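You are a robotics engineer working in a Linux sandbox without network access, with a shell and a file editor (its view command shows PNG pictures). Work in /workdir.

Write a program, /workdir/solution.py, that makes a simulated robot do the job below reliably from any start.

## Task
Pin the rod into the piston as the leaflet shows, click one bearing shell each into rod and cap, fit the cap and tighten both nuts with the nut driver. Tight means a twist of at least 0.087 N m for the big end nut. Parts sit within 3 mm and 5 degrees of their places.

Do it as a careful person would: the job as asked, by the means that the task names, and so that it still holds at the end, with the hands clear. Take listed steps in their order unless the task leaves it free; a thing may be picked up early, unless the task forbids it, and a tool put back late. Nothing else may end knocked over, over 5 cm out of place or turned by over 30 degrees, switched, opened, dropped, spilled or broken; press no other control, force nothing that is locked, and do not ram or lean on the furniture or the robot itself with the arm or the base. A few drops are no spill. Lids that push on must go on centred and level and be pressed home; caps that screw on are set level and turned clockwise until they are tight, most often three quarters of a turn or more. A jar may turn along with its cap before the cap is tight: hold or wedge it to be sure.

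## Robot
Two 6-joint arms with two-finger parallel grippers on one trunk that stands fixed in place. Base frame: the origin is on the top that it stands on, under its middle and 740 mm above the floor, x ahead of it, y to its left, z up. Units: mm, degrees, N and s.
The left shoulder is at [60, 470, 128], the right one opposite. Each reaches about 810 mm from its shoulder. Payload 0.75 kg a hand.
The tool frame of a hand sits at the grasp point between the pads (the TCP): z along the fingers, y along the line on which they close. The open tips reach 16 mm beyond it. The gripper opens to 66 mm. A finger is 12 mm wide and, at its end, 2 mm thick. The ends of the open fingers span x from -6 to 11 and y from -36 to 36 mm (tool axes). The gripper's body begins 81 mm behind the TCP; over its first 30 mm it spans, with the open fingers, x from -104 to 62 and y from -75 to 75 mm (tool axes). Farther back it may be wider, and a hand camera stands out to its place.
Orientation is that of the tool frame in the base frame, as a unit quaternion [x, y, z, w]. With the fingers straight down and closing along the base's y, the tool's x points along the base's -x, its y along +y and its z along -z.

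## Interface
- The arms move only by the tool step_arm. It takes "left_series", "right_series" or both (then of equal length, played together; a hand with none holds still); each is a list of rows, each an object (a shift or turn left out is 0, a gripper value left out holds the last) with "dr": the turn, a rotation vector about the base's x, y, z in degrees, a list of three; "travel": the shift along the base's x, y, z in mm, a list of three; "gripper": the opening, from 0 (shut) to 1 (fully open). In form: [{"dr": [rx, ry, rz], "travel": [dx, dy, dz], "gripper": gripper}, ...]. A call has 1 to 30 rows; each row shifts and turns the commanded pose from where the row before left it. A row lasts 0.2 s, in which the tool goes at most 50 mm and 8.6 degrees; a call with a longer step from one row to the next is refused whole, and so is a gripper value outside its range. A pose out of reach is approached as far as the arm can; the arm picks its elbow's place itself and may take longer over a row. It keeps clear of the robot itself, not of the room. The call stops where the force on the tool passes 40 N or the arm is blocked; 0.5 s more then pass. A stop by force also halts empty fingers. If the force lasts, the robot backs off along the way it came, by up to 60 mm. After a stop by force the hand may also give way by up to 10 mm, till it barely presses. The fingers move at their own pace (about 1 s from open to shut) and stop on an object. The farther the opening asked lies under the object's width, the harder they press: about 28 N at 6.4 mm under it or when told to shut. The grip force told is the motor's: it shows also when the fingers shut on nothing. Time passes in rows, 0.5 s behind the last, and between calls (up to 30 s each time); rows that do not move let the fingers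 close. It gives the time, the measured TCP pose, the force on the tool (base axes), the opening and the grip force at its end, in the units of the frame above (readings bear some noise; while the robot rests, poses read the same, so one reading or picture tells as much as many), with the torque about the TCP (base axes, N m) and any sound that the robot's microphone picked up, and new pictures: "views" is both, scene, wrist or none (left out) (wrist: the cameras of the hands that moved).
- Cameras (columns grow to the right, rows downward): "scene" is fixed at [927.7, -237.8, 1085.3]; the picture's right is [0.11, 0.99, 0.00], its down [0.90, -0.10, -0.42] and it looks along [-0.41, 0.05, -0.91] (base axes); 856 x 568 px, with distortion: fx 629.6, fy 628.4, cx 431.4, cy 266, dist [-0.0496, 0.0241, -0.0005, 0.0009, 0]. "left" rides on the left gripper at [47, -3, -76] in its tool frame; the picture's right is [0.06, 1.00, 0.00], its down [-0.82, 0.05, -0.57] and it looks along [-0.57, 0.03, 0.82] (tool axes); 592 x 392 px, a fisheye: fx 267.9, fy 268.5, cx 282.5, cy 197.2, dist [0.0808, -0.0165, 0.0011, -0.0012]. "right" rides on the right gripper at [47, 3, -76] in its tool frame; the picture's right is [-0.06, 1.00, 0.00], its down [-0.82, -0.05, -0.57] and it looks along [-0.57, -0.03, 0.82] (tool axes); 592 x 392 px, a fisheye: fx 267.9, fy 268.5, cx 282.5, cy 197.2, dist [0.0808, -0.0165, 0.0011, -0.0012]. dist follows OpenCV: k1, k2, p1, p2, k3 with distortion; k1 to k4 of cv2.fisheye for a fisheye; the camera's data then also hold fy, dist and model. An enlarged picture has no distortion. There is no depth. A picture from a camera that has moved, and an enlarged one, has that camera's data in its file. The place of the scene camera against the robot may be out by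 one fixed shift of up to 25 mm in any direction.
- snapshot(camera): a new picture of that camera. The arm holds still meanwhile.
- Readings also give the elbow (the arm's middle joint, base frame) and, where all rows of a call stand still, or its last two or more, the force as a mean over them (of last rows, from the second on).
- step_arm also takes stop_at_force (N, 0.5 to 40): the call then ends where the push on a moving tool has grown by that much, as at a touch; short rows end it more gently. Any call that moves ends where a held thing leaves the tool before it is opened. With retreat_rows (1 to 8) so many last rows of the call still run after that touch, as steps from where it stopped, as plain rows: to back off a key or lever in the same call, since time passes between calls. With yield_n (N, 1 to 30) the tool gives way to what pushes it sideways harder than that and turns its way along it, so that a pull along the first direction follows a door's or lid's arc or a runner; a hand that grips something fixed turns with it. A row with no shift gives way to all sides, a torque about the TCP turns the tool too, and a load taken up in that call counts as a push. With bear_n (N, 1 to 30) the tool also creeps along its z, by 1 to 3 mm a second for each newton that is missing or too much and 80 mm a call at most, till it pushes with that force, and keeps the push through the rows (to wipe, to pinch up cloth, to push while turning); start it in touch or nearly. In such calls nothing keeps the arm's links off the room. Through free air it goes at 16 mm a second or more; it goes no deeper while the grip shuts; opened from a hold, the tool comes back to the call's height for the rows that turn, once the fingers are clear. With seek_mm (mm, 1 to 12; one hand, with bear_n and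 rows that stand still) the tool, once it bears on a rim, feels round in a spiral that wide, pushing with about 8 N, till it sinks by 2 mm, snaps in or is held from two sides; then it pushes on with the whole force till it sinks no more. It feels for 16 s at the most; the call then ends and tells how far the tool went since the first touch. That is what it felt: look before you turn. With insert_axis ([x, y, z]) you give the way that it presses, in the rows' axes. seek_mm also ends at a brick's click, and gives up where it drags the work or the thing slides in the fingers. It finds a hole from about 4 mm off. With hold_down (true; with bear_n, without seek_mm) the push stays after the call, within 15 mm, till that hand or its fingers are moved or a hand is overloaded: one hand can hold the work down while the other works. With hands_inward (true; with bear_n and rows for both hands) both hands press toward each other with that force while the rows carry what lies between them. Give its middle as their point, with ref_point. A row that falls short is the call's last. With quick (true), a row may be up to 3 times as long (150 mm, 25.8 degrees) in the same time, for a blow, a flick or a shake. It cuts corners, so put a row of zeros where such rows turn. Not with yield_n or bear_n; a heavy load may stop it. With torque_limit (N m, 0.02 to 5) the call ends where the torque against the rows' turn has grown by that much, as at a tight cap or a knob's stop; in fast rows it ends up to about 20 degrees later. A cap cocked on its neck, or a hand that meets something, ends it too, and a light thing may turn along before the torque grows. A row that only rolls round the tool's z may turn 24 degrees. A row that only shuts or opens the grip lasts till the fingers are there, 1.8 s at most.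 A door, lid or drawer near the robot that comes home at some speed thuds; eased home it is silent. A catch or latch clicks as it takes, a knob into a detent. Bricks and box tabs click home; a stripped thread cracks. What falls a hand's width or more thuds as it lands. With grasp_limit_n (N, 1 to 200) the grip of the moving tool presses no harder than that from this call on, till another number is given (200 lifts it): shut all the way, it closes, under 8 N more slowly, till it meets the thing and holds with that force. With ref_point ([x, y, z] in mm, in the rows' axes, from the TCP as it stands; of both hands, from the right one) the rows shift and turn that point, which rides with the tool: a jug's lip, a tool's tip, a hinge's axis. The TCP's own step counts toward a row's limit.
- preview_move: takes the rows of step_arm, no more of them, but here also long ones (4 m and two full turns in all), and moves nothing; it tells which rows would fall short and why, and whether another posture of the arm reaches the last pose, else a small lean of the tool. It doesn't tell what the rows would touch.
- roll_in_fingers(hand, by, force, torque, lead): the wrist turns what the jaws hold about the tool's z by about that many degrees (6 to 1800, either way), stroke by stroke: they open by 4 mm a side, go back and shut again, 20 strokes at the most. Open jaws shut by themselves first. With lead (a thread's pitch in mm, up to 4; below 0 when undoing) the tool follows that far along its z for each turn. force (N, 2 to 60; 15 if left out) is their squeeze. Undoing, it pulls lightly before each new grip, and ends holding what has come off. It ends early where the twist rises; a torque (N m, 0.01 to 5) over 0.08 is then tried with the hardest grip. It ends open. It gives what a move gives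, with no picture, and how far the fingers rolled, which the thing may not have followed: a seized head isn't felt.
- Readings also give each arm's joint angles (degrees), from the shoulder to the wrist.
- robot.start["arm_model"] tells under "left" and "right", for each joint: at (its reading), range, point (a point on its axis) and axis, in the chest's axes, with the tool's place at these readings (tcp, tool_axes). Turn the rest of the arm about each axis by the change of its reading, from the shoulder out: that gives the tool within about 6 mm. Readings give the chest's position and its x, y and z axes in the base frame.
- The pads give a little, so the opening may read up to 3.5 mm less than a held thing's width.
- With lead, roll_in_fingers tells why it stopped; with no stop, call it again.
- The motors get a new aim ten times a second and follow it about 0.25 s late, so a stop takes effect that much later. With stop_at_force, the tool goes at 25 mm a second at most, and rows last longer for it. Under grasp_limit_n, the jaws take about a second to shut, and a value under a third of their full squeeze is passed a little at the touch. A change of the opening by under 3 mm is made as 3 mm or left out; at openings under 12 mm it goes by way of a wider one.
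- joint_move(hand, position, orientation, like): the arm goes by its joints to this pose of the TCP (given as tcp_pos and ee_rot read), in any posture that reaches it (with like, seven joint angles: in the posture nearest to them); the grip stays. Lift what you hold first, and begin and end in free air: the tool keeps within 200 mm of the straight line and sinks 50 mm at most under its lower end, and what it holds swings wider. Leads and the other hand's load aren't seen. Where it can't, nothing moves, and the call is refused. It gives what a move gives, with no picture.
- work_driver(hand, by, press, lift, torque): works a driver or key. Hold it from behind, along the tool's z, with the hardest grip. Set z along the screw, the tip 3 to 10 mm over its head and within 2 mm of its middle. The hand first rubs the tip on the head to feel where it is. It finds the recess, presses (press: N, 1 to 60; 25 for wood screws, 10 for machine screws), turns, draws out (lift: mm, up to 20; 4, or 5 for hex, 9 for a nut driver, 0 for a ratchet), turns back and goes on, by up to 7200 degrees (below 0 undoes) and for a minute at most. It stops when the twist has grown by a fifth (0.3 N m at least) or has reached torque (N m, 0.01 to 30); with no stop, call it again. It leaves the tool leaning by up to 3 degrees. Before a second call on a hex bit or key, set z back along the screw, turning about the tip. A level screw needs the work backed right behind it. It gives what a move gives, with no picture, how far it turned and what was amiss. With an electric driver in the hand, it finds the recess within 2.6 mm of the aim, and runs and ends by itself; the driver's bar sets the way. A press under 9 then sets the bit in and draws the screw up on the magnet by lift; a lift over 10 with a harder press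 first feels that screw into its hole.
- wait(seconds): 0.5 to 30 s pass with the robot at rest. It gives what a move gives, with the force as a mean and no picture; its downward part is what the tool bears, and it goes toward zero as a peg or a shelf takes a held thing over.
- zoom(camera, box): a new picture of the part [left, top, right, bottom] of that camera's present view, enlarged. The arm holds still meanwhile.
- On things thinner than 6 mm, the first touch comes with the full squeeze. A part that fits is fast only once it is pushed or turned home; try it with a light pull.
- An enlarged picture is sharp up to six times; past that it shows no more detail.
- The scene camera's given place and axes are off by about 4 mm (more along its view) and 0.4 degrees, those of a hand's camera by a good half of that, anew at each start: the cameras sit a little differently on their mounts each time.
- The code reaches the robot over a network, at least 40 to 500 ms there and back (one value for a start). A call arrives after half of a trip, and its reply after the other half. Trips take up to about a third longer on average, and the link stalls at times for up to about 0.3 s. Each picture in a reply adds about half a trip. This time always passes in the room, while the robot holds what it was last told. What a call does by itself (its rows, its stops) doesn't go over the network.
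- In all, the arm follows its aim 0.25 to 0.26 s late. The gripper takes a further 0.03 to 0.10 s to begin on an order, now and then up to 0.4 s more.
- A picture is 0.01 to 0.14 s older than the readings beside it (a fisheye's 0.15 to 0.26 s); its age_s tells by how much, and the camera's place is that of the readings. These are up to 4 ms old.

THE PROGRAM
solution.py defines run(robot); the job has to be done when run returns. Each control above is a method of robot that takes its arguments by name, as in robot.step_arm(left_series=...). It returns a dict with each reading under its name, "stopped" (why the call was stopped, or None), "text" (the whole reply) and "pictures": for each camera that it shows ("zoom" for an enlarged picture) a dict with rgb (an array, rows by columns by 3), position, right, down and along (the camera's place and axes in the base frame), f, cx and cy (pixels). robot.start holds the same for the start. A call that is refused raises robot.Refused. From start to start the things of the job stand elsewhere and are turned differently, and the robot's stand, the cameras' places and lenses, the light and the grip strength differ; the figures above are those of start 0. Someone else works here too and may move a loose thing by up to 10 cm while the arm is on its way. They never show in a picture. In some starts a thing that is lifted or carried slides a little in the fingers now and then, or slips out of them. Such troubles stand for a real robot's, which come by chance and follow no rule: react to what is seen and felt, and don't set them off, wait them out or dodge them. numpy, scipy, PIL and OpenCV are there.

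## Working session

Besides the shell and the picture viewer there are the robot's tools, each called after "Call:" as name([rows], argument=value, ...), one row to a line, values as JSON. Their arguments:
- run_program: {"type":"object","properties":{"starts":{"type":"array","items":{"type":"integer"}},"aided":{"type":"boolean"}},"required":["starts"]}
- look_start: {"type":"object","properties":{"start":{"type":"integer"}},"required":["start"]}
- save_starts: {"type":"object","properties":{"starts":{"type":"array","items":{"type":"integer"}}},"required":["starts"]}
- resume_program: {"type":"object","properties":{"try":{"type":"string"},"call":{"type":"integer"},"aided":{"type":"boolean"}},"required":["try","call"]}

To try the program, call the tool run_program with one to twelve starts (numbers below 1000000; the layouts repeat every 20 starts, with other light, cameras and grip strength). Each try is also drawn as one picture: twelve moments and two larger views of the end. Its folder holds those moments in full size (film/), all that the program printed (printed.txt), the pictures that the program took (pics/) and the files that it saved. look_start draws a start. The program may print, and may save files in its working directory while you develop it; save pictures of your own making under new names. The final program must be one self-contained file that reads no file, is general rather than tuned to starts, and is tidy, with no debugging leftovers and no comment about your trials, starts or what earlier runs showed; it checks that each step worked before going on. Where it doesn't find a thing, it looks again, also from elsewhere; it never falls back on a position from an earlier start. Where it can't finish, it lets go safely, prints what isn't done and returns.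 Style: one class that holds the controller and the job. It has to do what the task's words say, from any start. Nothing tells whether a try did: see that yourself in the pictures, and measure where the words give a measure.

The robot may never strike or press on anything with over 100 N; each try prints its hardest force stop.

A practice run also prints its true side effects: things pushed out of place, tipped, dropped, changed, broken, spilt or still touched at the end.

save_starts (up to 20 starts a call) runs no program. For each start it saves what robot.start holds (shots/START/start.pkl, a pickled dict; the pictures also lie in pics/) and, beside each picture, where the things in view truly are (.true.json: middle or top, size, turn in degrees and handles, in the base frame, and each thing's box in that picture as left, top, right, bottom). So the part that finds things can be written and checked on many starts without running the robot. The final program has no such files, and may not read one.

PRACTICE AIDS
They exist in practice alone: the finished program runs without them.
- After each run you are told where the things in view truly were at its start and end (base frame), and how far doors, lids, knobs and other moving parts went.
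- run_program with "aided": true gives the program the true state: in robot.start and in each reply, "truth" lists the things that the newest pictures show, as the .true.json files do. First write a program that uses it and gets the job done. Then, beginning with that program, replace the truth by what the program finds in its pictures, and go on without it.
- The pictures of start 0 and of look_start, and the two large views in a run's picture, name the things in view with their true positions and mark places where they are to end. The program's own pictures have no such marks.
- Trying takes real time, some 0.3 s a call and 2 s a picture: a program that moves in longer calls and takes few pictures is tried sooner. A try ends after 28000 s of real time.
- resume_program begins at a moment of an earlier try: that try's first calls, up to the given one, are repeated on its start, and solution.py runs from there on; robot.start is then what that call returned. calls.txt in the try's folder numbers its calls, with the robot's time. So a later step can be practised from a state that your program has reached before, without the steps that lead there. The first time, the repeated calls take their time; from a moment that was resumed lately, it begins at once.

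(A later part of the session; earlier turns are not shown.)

```bash
cd /workdir; wc -l src/*; ls runs | tail -20
```

```text
   293 src/a_geometry.py
   210 src/b_models.py
   252 src/c_fit.py
   223 src/d_arm.py
   821 src/e_job.py
   454 src/f_steps.py
   449 src/g_leaflet.py
  2702 total
061_start31
061_start47
061_start55
062_start31
063_start10
063_start13
063_start17
063_start2
063_start3
063_start4
063_start6
063_start9
064_start22
064_start23
064_start24
064_start26
064_start28
064_start29
064_start45
064_start96
```

```bash
cd /workdir; cat src/g_leaflet.py
```

```text
    # ------------------------------------------------------------ the steps of the leaflet

    def turn_piston(self):
        """Turns the piston round in its fixture, so that the open end of its bore faces the robot."""
        seat, way = HALVES[1], [20 * Z, 56 * Z - 54 * X]
        if self.sits("piston", seat, 2.5, 4):
            return
        side, _ = self.fetch("piston", way, [seat], way)
        self.travel(side, self.tool_for("piston", pose(way[1]) @ seat))
        self.look([side], ["piston"])
        self.glide(side, self.tool_for("piston", pose(24 * Z) @ seat))
        for _ in range(5):
            self.look([side, "scene"], ["piston"])
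            self.bring("piston", pose(16.5 * Z) @ seat, -Z, [(0, 20, 15), (0, -20, 15)], 0.5)
            if all(self.advance("piston", pose(height * Z) @ seat, -Z) < 2.5 for height in (11, 5, -1)):
                break
            self.advance("piston", pose(22 * Z) @ seat, Z)
            self.loosened("piston")
        else:
            raise Unfinished("the piston does not go into its fixture")
        self.let_go("piston", spread((0.6, 0.6, 0.4), (0.4, 0.4, 2)), seat)
        self.expect("piston", self.look([side, "scene"], ["piston"]))
        self.check(self.sits("piston", seat, 2.5, 4), "the piston does not sit in its fixture")

    def rod_seat(self):
        """Where the rod belongs: its small end at the piston's bore and its big end between the fixture's posts."""
        bore = apply(self.where("piston"), PIN_HEIGHT * Z)
        up = unit((PIN_HEIGHT + ROD_LENGTH) * Z - bore)
        across = unit(np.cross(up, 2 * X - self.where("piston")[:3, 0]))
        return frame(bore + ROD_LENGTH * up, np.cross(across, up), across, up)

    def rod_offset(self):
        """How far the rod's small end lies from the middle of the piston's bore, in the piston's axes."""
        return apply(inv(self.where("piston")) @ self.where("rod"), -ROD_LENGTH * Z) - PIN_HEIGHT * Z

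    def set_rod(self):
        """Stands the rod in the piston, its small end between the bosses."""
        small_end = [(0, 8, -133), (0, -8, -133)]
        if self.sits("rod", self.rod_seat() @ HALVES, 3, 3) and norm(self.rod_offset()[1:]) < 1.8:
            return
        side, k = self.fetch("rod", [42 * Z], self.rod_seat() @ HALVES, [42 * Z])

        def above(height):
            return pose(height * Z) @ self.rod_seat() @ HALVES[k]

        self.travel(side, self.tool_for("rod", above(44)))
        for _ in range(5):
            self.look([side, "scene"], ["rod", "piston"])
            self.bring("rod", above(35), -Z, small_end)
            if all(self.advance("rod", above(height), -Z) < 2.5 for height in (27, 19, 12, 5)):
                break
            self.advance("rod", above(40), Z)
            self.loosened("rod")
        else:
            raise Unfinished("the rod does not go into the piston")
        for attempt in range(5):
            self.look([side], ["rod", "piston"])
            self.bring("rod", above(2), -Z, small_end, 0.4)
            self.advance("rod", above(-1.5), -Z)
            self.bear(side)
            self.look([side], ["rod", "piston"])
            if abs(self.rod_offset()[1]) < 0.6 or attempt == 4:
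                break
            self.advance("rod", above(5), Z)
        self.let_go("rod", spread(0.5, 0.4))
        self.expect("rod", self.look([side, "scene"], ["rod", "piston"]))
        self.check(norm(self.rod_offset()[1:]) < 1.8, "the rod's small end is off the piston's bore")

    def insert_pin(self):
        """Slides the pin through the near boss and the rod."""
        rolls, before = pose(PIN_HEIGHT * Z) @ spin(0, range(0, 360, 5)), [-46 * X, 10 * Z - 52 * X]
        self.locate("pin")
        shift = self.offset("pin", self.where("piston") @ rolls[0])[0]
        if not self.holder("pin") and norm(shift[1:]) < 2.5 and shift[0] < 48:
            return self.put("pin", pose(shift[0] * X) @ rolls[0], spread((2, 0.1, 0.1), 0.1), "piston")
        side, k = self.fetch("pin", [25 * Z], self.where("piston") @ pose(15 * X) @ rolls, before)

        def out_by(distance):
            return self.where("piston") @ pose(distance * X) @ rolls[k]

        self.travel(side, self.tool_for("pin", pose(before[1]) @ out_by(15)))
        for _ in range(6):
            self.look([side, "scene"], ["pin", "piston", "rod"])
            self.move(side, self.tool_for("pin", out_by(62)))
            self.look([side], ["pin", "piston"])
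            self.bring("pin", out_by(58.5), X, [-28 * X])
            if self.feed("pin", [out_by(d) for d in (56, 53.5, 50)], X, (0, 1, 3)):
                if self.feed("pin", [out_by(d) for d in (45, 41, 37, 33, 27, 21, 15)], X, (0, 2, 4, 6, 8)):
                    break
            self.glide(side, self.tool_for("pin", out_by(64)), 6)
            self.loosened("pin")
            self.jolt(0.5, 0.1)
        else:
            raise Unfinished("the pin does not go into its bore")
        out = self.offset("pin", out_by(0))[0, 0]
        self.let_go("pin", spread((3, 0.1, 0.1), 0.1), pose(out * X) @ rolls[k], "piston")

    def push_pin(self):
        """Pushes the pin home with the shut fingertips."""
        tips = pokes((27, 0, PIN_HEIGHT - 1), -X, range(34, 56, 4), range(160, 201, 10))
        side, T = self.handier({side: self.grip_costs(side, "piston", tips, [self.where("piston")], [-24 * X])[0]
                                for side in SIDES}, tips.poses)
        self.travel(side, self.where("piston") @ pose((self.things["pin"].pose[0, 3] + 10) * X) @ T, gap=0)
        for attempt in range(5):
            seen = self.look([side], ["pin", "piston"])
            out = self.things["pin"].pose[0, 3]
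            if attempt and seen and out < 1.4:
                return
            self.settle(side, self.where("piston") @ pose((max(out, 0) + 2) * X) @ T, X, 0.8)
            out = self.shove(side, self.where("piston") @ T, X, 3, 11)
            self.bear(side)
            self.move(side, self.where("piston") @ pose((out + 13) * X) @ T)
            self.put("pin", pose((out + 0.7, 0, PIN_HEIGHT)), spread((2, 0.1, 0.1), 0.1), "piston")
            self.unsettle("piston", spread((0.5, 0.5, 0.05), (0.1, 0.1, 1)))
            self.jolt(0.5, 0.1)
        raise Unfinished("the pin does not go home")

    def rattle_rod(self, kept):
        """Notes that the pinned rod, and the cap on it, may have shifted in their play; kept is what is still known."""
        self.rattle("rod", pose(SPLIT_FACE * Z), spread((0.9, 0.9, 0.15), (0.4, 0.4, 0.8)), kept)
        if self.things["cap"].parent == "rod":
            self.rattle("cap", pose(0.2 * Z) @ spin(0, 180), spread((0.25, 0.25, 0.3), (0.4, 0.2, 0.3)), kept)

    def fit_shell(self, name, host):
        """Clicks a bearing shell into the rod or the cap."""
        if host == "rod":
            self.rattle_rod(0.3)

        def lies_in(shift, turn):
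            return self.sits(name, self.where(host) @ HALVES, shift, turn)

        if not lies_in(2.5, 7):
            self.lay_shell(name, host)
            self.check(lies_in(2.5, 7), f"the {name} lies askew in the {host}")
        self.attach(name, host)
        clicked = self.press_shell(name, host)
        self.check(lies_in(2.5, 4.5) if clicked else lies_in(0.5, 2), f"the {name} does not click into the {host}")
        self.rattle(name, np.eye(4), spread(0.15, 0.3), 0.3)

    def lay_shell(self, name, host):
        side, k = self.fetch(name, [25 * Z], self.where(host) @ pose(9 * Z) @ HALVES, [33 * Z])

        def above(height):
            return self.where(host) @ pose(height * Z) @ HALVES[k]

        self.travel(side, self.tool_for(name, above(42)))
        self.look([side, "scene"], [name, host])
        self.glide(side, self.tool_for(name, above(22)))
        self.expect(name, self.look([side], [name, host]) or self.look([side, "scene"], [name]))
        self.bring(name, above(14), -Z, [(0, 20, -10), (0, -20, -10)])
        self.advance(name, above(9), -Z)
        self.let_go(name, spread((1, 0.2, 0.5), (4, 1, 1)), pose(0.6 * Z) @ HALVES[k], host)
        self.expect(name, self.look([side, "scene"], [name, host]))

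    def press_shell(self, name, host):
        """Presses a shell down into its bore, harder and harder; tells whether it clicked."""
        side, T = self.point_at(host, (0, 0, -SHELL_BORE), range(15, 61, 5))
        self.look([side], [host])
        self.settle(side, pose(3 * Z) @ self.where(host) @ T, -Z, 0.8)
        clicks = self.clicks
        for force in (0, 8, 14, 19, 24, 29):
            if self.move(side, pose(-1 * Z) @ self.where(host) @ T, -force * Z)["stopped"] or self.clicks > clicks:
                break
        self.bear(side)
        self.move(side, pose(20 * Z) @ self.where(host) @ T)
        self.unsettle(name, spread(0.6, 1.5))
        self.unsettle(host, spread((0.5, 0.5, 0.1), 0.3))
        self.jolt(0.5, 0.1)
        self.expect(name, self.look([side, "scene"], [name, host]))
        return self.clicks > clicks

    def fit_cap(self):
        """Turns the cap over and lowers it over the studs."""
        seats, holes = spin(0, 180) @ HALVES, [(0, STUD_Y, 0), (0, -STUD_Y, 0)]
        if self.sits("cap", self.where("rod") @ seats, 2, 2):
            return self.attach("cap", "rod")
        side, k = self.fetch("cap", [38 * Z], self.where("rod") @ pose(5 * Z) @ seats, [35 * Z])

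        def above(height):
            return self.where("rod") @ pose(height * Z) @ seats[k]

        def height():
            return apply(inv(self.where("rod")) @ self.where("cap"), holes)[:, 2].max()

        self.travel(side, self.tool_for("cap", above(STUD_TOP + 18)))
        for _ in range(6):
            self.rattle_rod(0.7)
            self.look([side, "scene"], ["cap", "rod"])
            self.move(side, self.tool_for("cap", above(STUD_TOP + 8)))
            self.look([side], ["cap", "rod"])
            self.bring("cap", above(STUD_TOP + 2), -Z, holes, 0.45)
            self.advance("cap", above(STUD_TOP - 5), -Z)
            self.loosened("cap")
            if self.look([side, "scene"], ["cap", "rod"]) and height() < STUD_TOP - 2.5:
                break
            self.advance("cap", above(STUD_TOP + 8), Z)
            self.loosened("cap")
        else:
            raise Unfinished("the cap does not go over the studs")
        self.feed("cap", [above(height) for height in (20, 14, 8, 1)], -Z, (0, 2, 4))
        self.let_go("cap", spread((0.3, 0.3, 2), (1, 0.5, 0.5)), seats[k], "rod")
        self.expect("cap", self.look([side, "scene"], ["cap", "rod"]))
        self.check(height() < 2.5, "the cap does not sit on the rod")

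    def stud(self, end, height=0):
        """The frame on the stud at the rod's end towards y (end 1) or away from it (-1), so far above the split face."""
        T = self.where("rod")
        return T @ spin(2, 180 * (T[0, 0] < 0)) @ pose((0, end * STUD_Y, height))

    def height(self, name):
        """How far above the rod's split face a thing is."""
        return self.offset(name, self.where("rod"))[0, 2]

    def on_stud(self, name, end, height, doubt):
        """Notes that a thing stands upright on a stud, turned as it is."""
        yaw = flattened(inv(self.stud(end)) @ self.where(name))[:3, :3]
        self.put(name, inv(self.where("rod")) @ self.stud(end, height) @ frame(0 * Z, *yaw.T), doubt, "rod")

    def look_at_stud(self, cameras, end, names, kept=0.7, turns=()):
        """Looks at the named things on or over a stud."""
        self.rattle_rod(kept)
        box = box_points(np.array([(-20, 20, -22, 22, -5, 125 if "driver" in names else 46)]), 999)
        return self.look(cameras, [*names, "cap"], apply(self.stud(end) @ pose(-8 * end * Y), box), ("board", "rod"), turns)

    def left_on_stud(self, name, end):
        """Looks whether a nut that has left the fingers sits on the stud."""
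        last, side = self.where(name), self.look_over(self.stud(end, STUD_TOP)[:3, 3], 70)
        self.on_stud(name, end, STUD_TOP - 1, spread((0.2, 0.2, 0.6), (0.5, 0.5, 7)))
        seen = self.look_at_stud([side, "scene"] if side else ["scene"], end, [name], 0, (0, -20, 20))
        if not seen:
            self.put(name, last, spread(1, 1))
        return seen

    def start_nut(self, name, end):
        """Sets a nut on a stud and gives it its first part of a turn with the fingers."""
        if name not in self.things or not self.holder(name):
            if name in self.things and self.height(name) > 0 and self.left_on_stud(name, end):
                return self.lost.discard(name)
            self.lost.add(name)
        side, _ = self.fetch(name, [20 * Z], self.stud(end, STUD_TOP) @ spin(2, range(0, 60, 10)), [15 * Z])
        _, T, angle = self.widest_arc([side], self.stud(end, STUD_TOP), [inv(self.things[name].pose)], 18, ["rod"])
        yaw = flattened(T @ self.things[name].pose)[:3, :3]

        def above(height):
            return self.stud(end, STUD_TOP + height) @ frame(0 * Z, *yaw.T) @ spin(2, -0.15 * angle)

        self.travel(side, self.tool_for(name, above(14)))
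        self.expect(name, self.look_at_stud([side], end, [name]) or self.look_at_stud([side, "scene"], end, [name]))
        for _ in range(6):
            self.move(side, self.tool_for(name, above(6)))
            self.expect(name, self.look_at_stud([side, "scene"], end, [name]))
            self.bring(name, above(2.5), -Z, [(0, 0, 0)], 0.45)
            self.advance(name, above(-2), -Z)
            self.loosened(name)
            seen = self.look_at_stud([side, "scene"], end, [name])
            shift = self.offset(name, above(0))[0]
            if seen and shift[2] < -0.3 and norm(shift[:2]) < 1.5:
                break
        else:
            raise Unfinished(f"the {name} does not take to its stud")
        T = inv(self.stud(end)) @ self.tool_for(name, above(-1.5))
        self.play(side, self.commands(side, self.orbit(side, self.stud(end), T, 0.8 * angle, 4.5)))
        self.on_stud(name, end, STUD_TOP - 1.2, spread((0.1, 0.1, 0.4), (0.2, 0.2, 5)))
        self.draw_back(side)
        self.expect(name, self.look_at_stud([side, "scene"], end, [name], 0.3, (0, -20, 20)))

    def fetch_driver(self, places):
        """Takes the driver out of its holder or off a nut."""
        self.locate("driver")
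        on_nut = self.where("driver")[2, 3] > SPLIT_FACE
        return self.fetch("driver", [(18 if on_nut else 38) * Z], places, [15 * Z])

    def seat_driver(self, name, end):
        """Stands the driver on a nut."""
        sockets = spin(2, 30) @ SIXTHS
        side, k = self.fetch_driver(self.where(name) @ sockets)

        def above(height):
            return self.where(name) @ pose((NUT_HEIGHT + height) * Z) @ sockets[k]

        def sinks(depth):
            self.advance("driver", above(-depth), -Z)
            self.loosened("driver")
            seen = self.look_at_stud([side, "scene"], end, ["driver"])
            return seen and self.offset("driver", above(-depth))[0, 2] < 2.6

        self.travel(side, self.tool_for("driver", above(13)))
        self.look_at_stud([side, "scene"], end, ["driver"], 0.3)
        for _ in range(8):
            self.move(side, self.tool_for("driver", above(5)))
            self.unsettle(name, spread((0.05, 0.05, 0.1), (0, 0, 4)))
            self.look_at_stud([side, "scene"], end, [name, "driver"], 0.7, (0, -20, 20))
            self.bring("driver", above(1.8), -Z, [(0, 0, 0)], 0.35)
            if sinks(4.5) and sinks(SOCKET_DEPTH + 1):
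                break
        else:
            self.move(side, self.tool_for("driver", above(13)))
            raise Unfinished(f"the driver does not go onto the {name}")
        self.on_stud("driver", end, self.height(name) + NUT_HEIGHT - SOCKET_DEPTH, spread((0.15, 0.15, 0.4), (0.3, 0.3, 3)))
        self.draw_back(side)

    def tighten(self, name, end):
        """Turns the driver on a nut, stroke by stroke, till the nut sits on the cap and the handle slips in the fingers.

        The squeeze of the fingers sets the twist at which it slips.
        """
        if "driver" in self.lost or self.holder("driver") or norm(self.offset("driver", self.stud(end))[0, :2]) > 5:
            self.seat_driver(name, end)
        tools = hand_poses((0, 0, 57), range(50, 71, 5), 0, 0, 9)
        side, T, arc = self.widest_arc(SIDES, self.stud(end, CAP_BOSS + 4), tools, 44, ["driver"])
        self.park(OTHER[side])

        def centre():
            return self.stud(end, self.height("driver"))

        def turn(angle, count):
            """Makes so many strokes; returns by how much the driver stayed behind them, up to a sixth of a turn."""
            for _ in range(count):
                self.expect("driver", self.stroke(side, centre(), T, angle, TWIST_GRIP, 44) > 24)
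                self.things["driver"].pose = self.things["driver"].pose @ screwed(angle)
            expected = self.where("driver")
            self.on_stud("driver", end, self.height("driver"), spread((0.15, 0.15, 0.15 + 0.05 * count), (0.3, 0.3, 7)))
            self.jolt(0.6, 0.1)
            self.expect("driver", self.look_at_stud([side, "scene"], end, ["driver"], 0.5, (0, 20, 40) * bool(count)))
            return (self.offset("driver", expected)[1, 2] + 10) % 60 - 10

        self.travel(side, backed(centre() @ T, 35), gap=44)
        self.arms[side].grip = self.handling["driver"].finals[0]
        turn(0, 0)
        self.glide(side, centre() @ T)
        stalls = 0
        for _ in range(30):
            left = (self.height("driver") + SOCKET_DEPTH - NUT_HEIGHT - CAP_BOSS) / PITCH * 360
            if left > arc + 90 and not stalls:
                stalls = int(turn(arc, int(np.clip((left - 90) / arc, 1, 4))) > 20)
            else:
                stalls = stalls + 1 if turn(min(arc, 40), 1) > min(arc, 40) / 2 else 0
            if stalls == 2:
                break
        self.draw_back(side)
        self.check(stalls == 2 and left < 500, f"the {name} does not get tight")
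        self.put(name, self.things["driver"].pose @ pose((SOCKET_DEPTH - NUT_HEIGHT) * Z, 30 * Z), spread(0.15, (0.2, 0.2, 4)), "rod")

    def stow_driver(self):
        """Puts the driver back into its holder."""
        seats = pose(HOMES["driver"]) @ spin(2, range(0, 360, 15))
        if self.sits("driver", seats, 3, 12):
            return
        side, k = self.fetch_driver(pose(5 * Z) @ seats)

        def above(height):
            return pose(height * Z) @ seats[k]

        self.travel(side, self.tool_for("driver", above(HOLDER_DEPTH + 14)))
        for _ in range(5):
            self.look([side, "scene"], ["driver"])
            self.move(side, self.tool_for("driver", above(HOLDER_DEPTH + 6)))
            self.look([side], ["driver"])
            self.bring("driver", above(HOLDER_DEPTH + 2), -Z, [(0, 0, 0)])
            if all(self.advance("driver", above(height), -Z) < 2.6 for height in (25, 17, 9, 1)):
                break
            self.glide(side, self.tool_for("driver", above(HOLDER_DEPTH + 8)))
            self.loosened("driver")
        else:
            raise Unfinished("the driver does not go into its holder")
        self.let_go("driver", HOME_DOUBTS["driver"], seats[k])
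        self.expect("driver", self.look([side, "scene"], ["driver"]))

    # ------------------------------------------------------------ the whole job

    def prepare(self):
        """Finds the board, the leaflet and the nuts, and learns how the arms and their cameras are off."""
        view = self.view("scene")
        self.find_board(view)
        self.find_leaflet(view)
        self.spot_nuts(view)
        for side in SIDES:
            self.find_mount(side, self.robot.start["pictures"][side])
            self.park(side)
        for side in SIDES:
            self.calibrate(side)
        self.backdrop = Record(picture=self.view("scene").picture, parts=[self.corners(name) for name in HOMES])

    def steps(self):
        """What has to be done, in the leaflet's order."""
        yield "finding the parts", self.prepare
        yield "turning the piston's open side to the robot", self.turn_piston
        yield "setting the rod into the piston", self.set_rod
        yield "putting the pin in", self.insert_pin
        yield "pushing the pin home", self.push_pin
        yield "clicking a shell into the rod", functools.partial(self.fit_shell, "shell 2", "rod")
        yield "clicking a shell into the cap", functools.partial(self.fit_shell, "shell 1", "cap")
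        yield "fitting the cap", self.fit_cap
        nuts = sorted(NUTS, key=lambda name: -self.where(name)[1, 3] if name in self.things else 0)
        for step, text in ((self.start_nut, "starting"), (self.tighten, "tightening")):
            for name, end in zip(nuts, (1, -1)):
                yield f"{text} the {name}", functools.partial(step, name, end)
        yield "putting the driver back", self.stow_driver

    def recover(self):
        """Frees the hands after a mishap, and sees whether the board or the leaflet has moved."""
        for side, arm in self.arms.items():
            self.command(side, self.holding(side, arm.posture).clip(*(JOINT_ENDS + [0.1, -0.1]).T))
            if arm.grip and not self.load(side):
                self.draw_back(side)
        for name in filter(None, map(self.load, SIDES)):
            self.pull_free(name)
        if "leaflet" in self.things:
            for side in SIDES:
                if not self.load(side):
                    self.park(side)
            self.follow_board()
            self.find_leaflet(self.view("scene"))

    def withdraw(self):
        """Puts down what the hands still hold, and takes them clear."""
        for side in SIDES:
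            if self.load(side):
                self.lay_aside(self.load(side))
            self.park(side)

    def attempt(self, step, tries):
        """Does a step, and again after a mishap; returns what went wrong in the end, or None."""
        trouble = None
        for _ in range(tries):
            try:
                if trouble:
                    self.recover()
                return step()
            except (Unfinished, self.robot.Refused) as error:
                trouble = str(error) or "a call was refused"
                print(f"Trouble: {trouble}.")
        return trouble

    def run(self):
        steps = self.steps()
        for text, step in steps:
            if self.attempt(step, 8):
                print("Not done:", ", ".join([text] + [text for text, _ in steps]) + ".")
                break
        else:
            print("The rod is pinned into the piston, both shells and the cap are in, and both nuts are tight.")
        if self.attempt(self.withdraw, 4):
            print("The hands could not be taken clear.")


def run(robot):
    PistonJob(robot).run()
```

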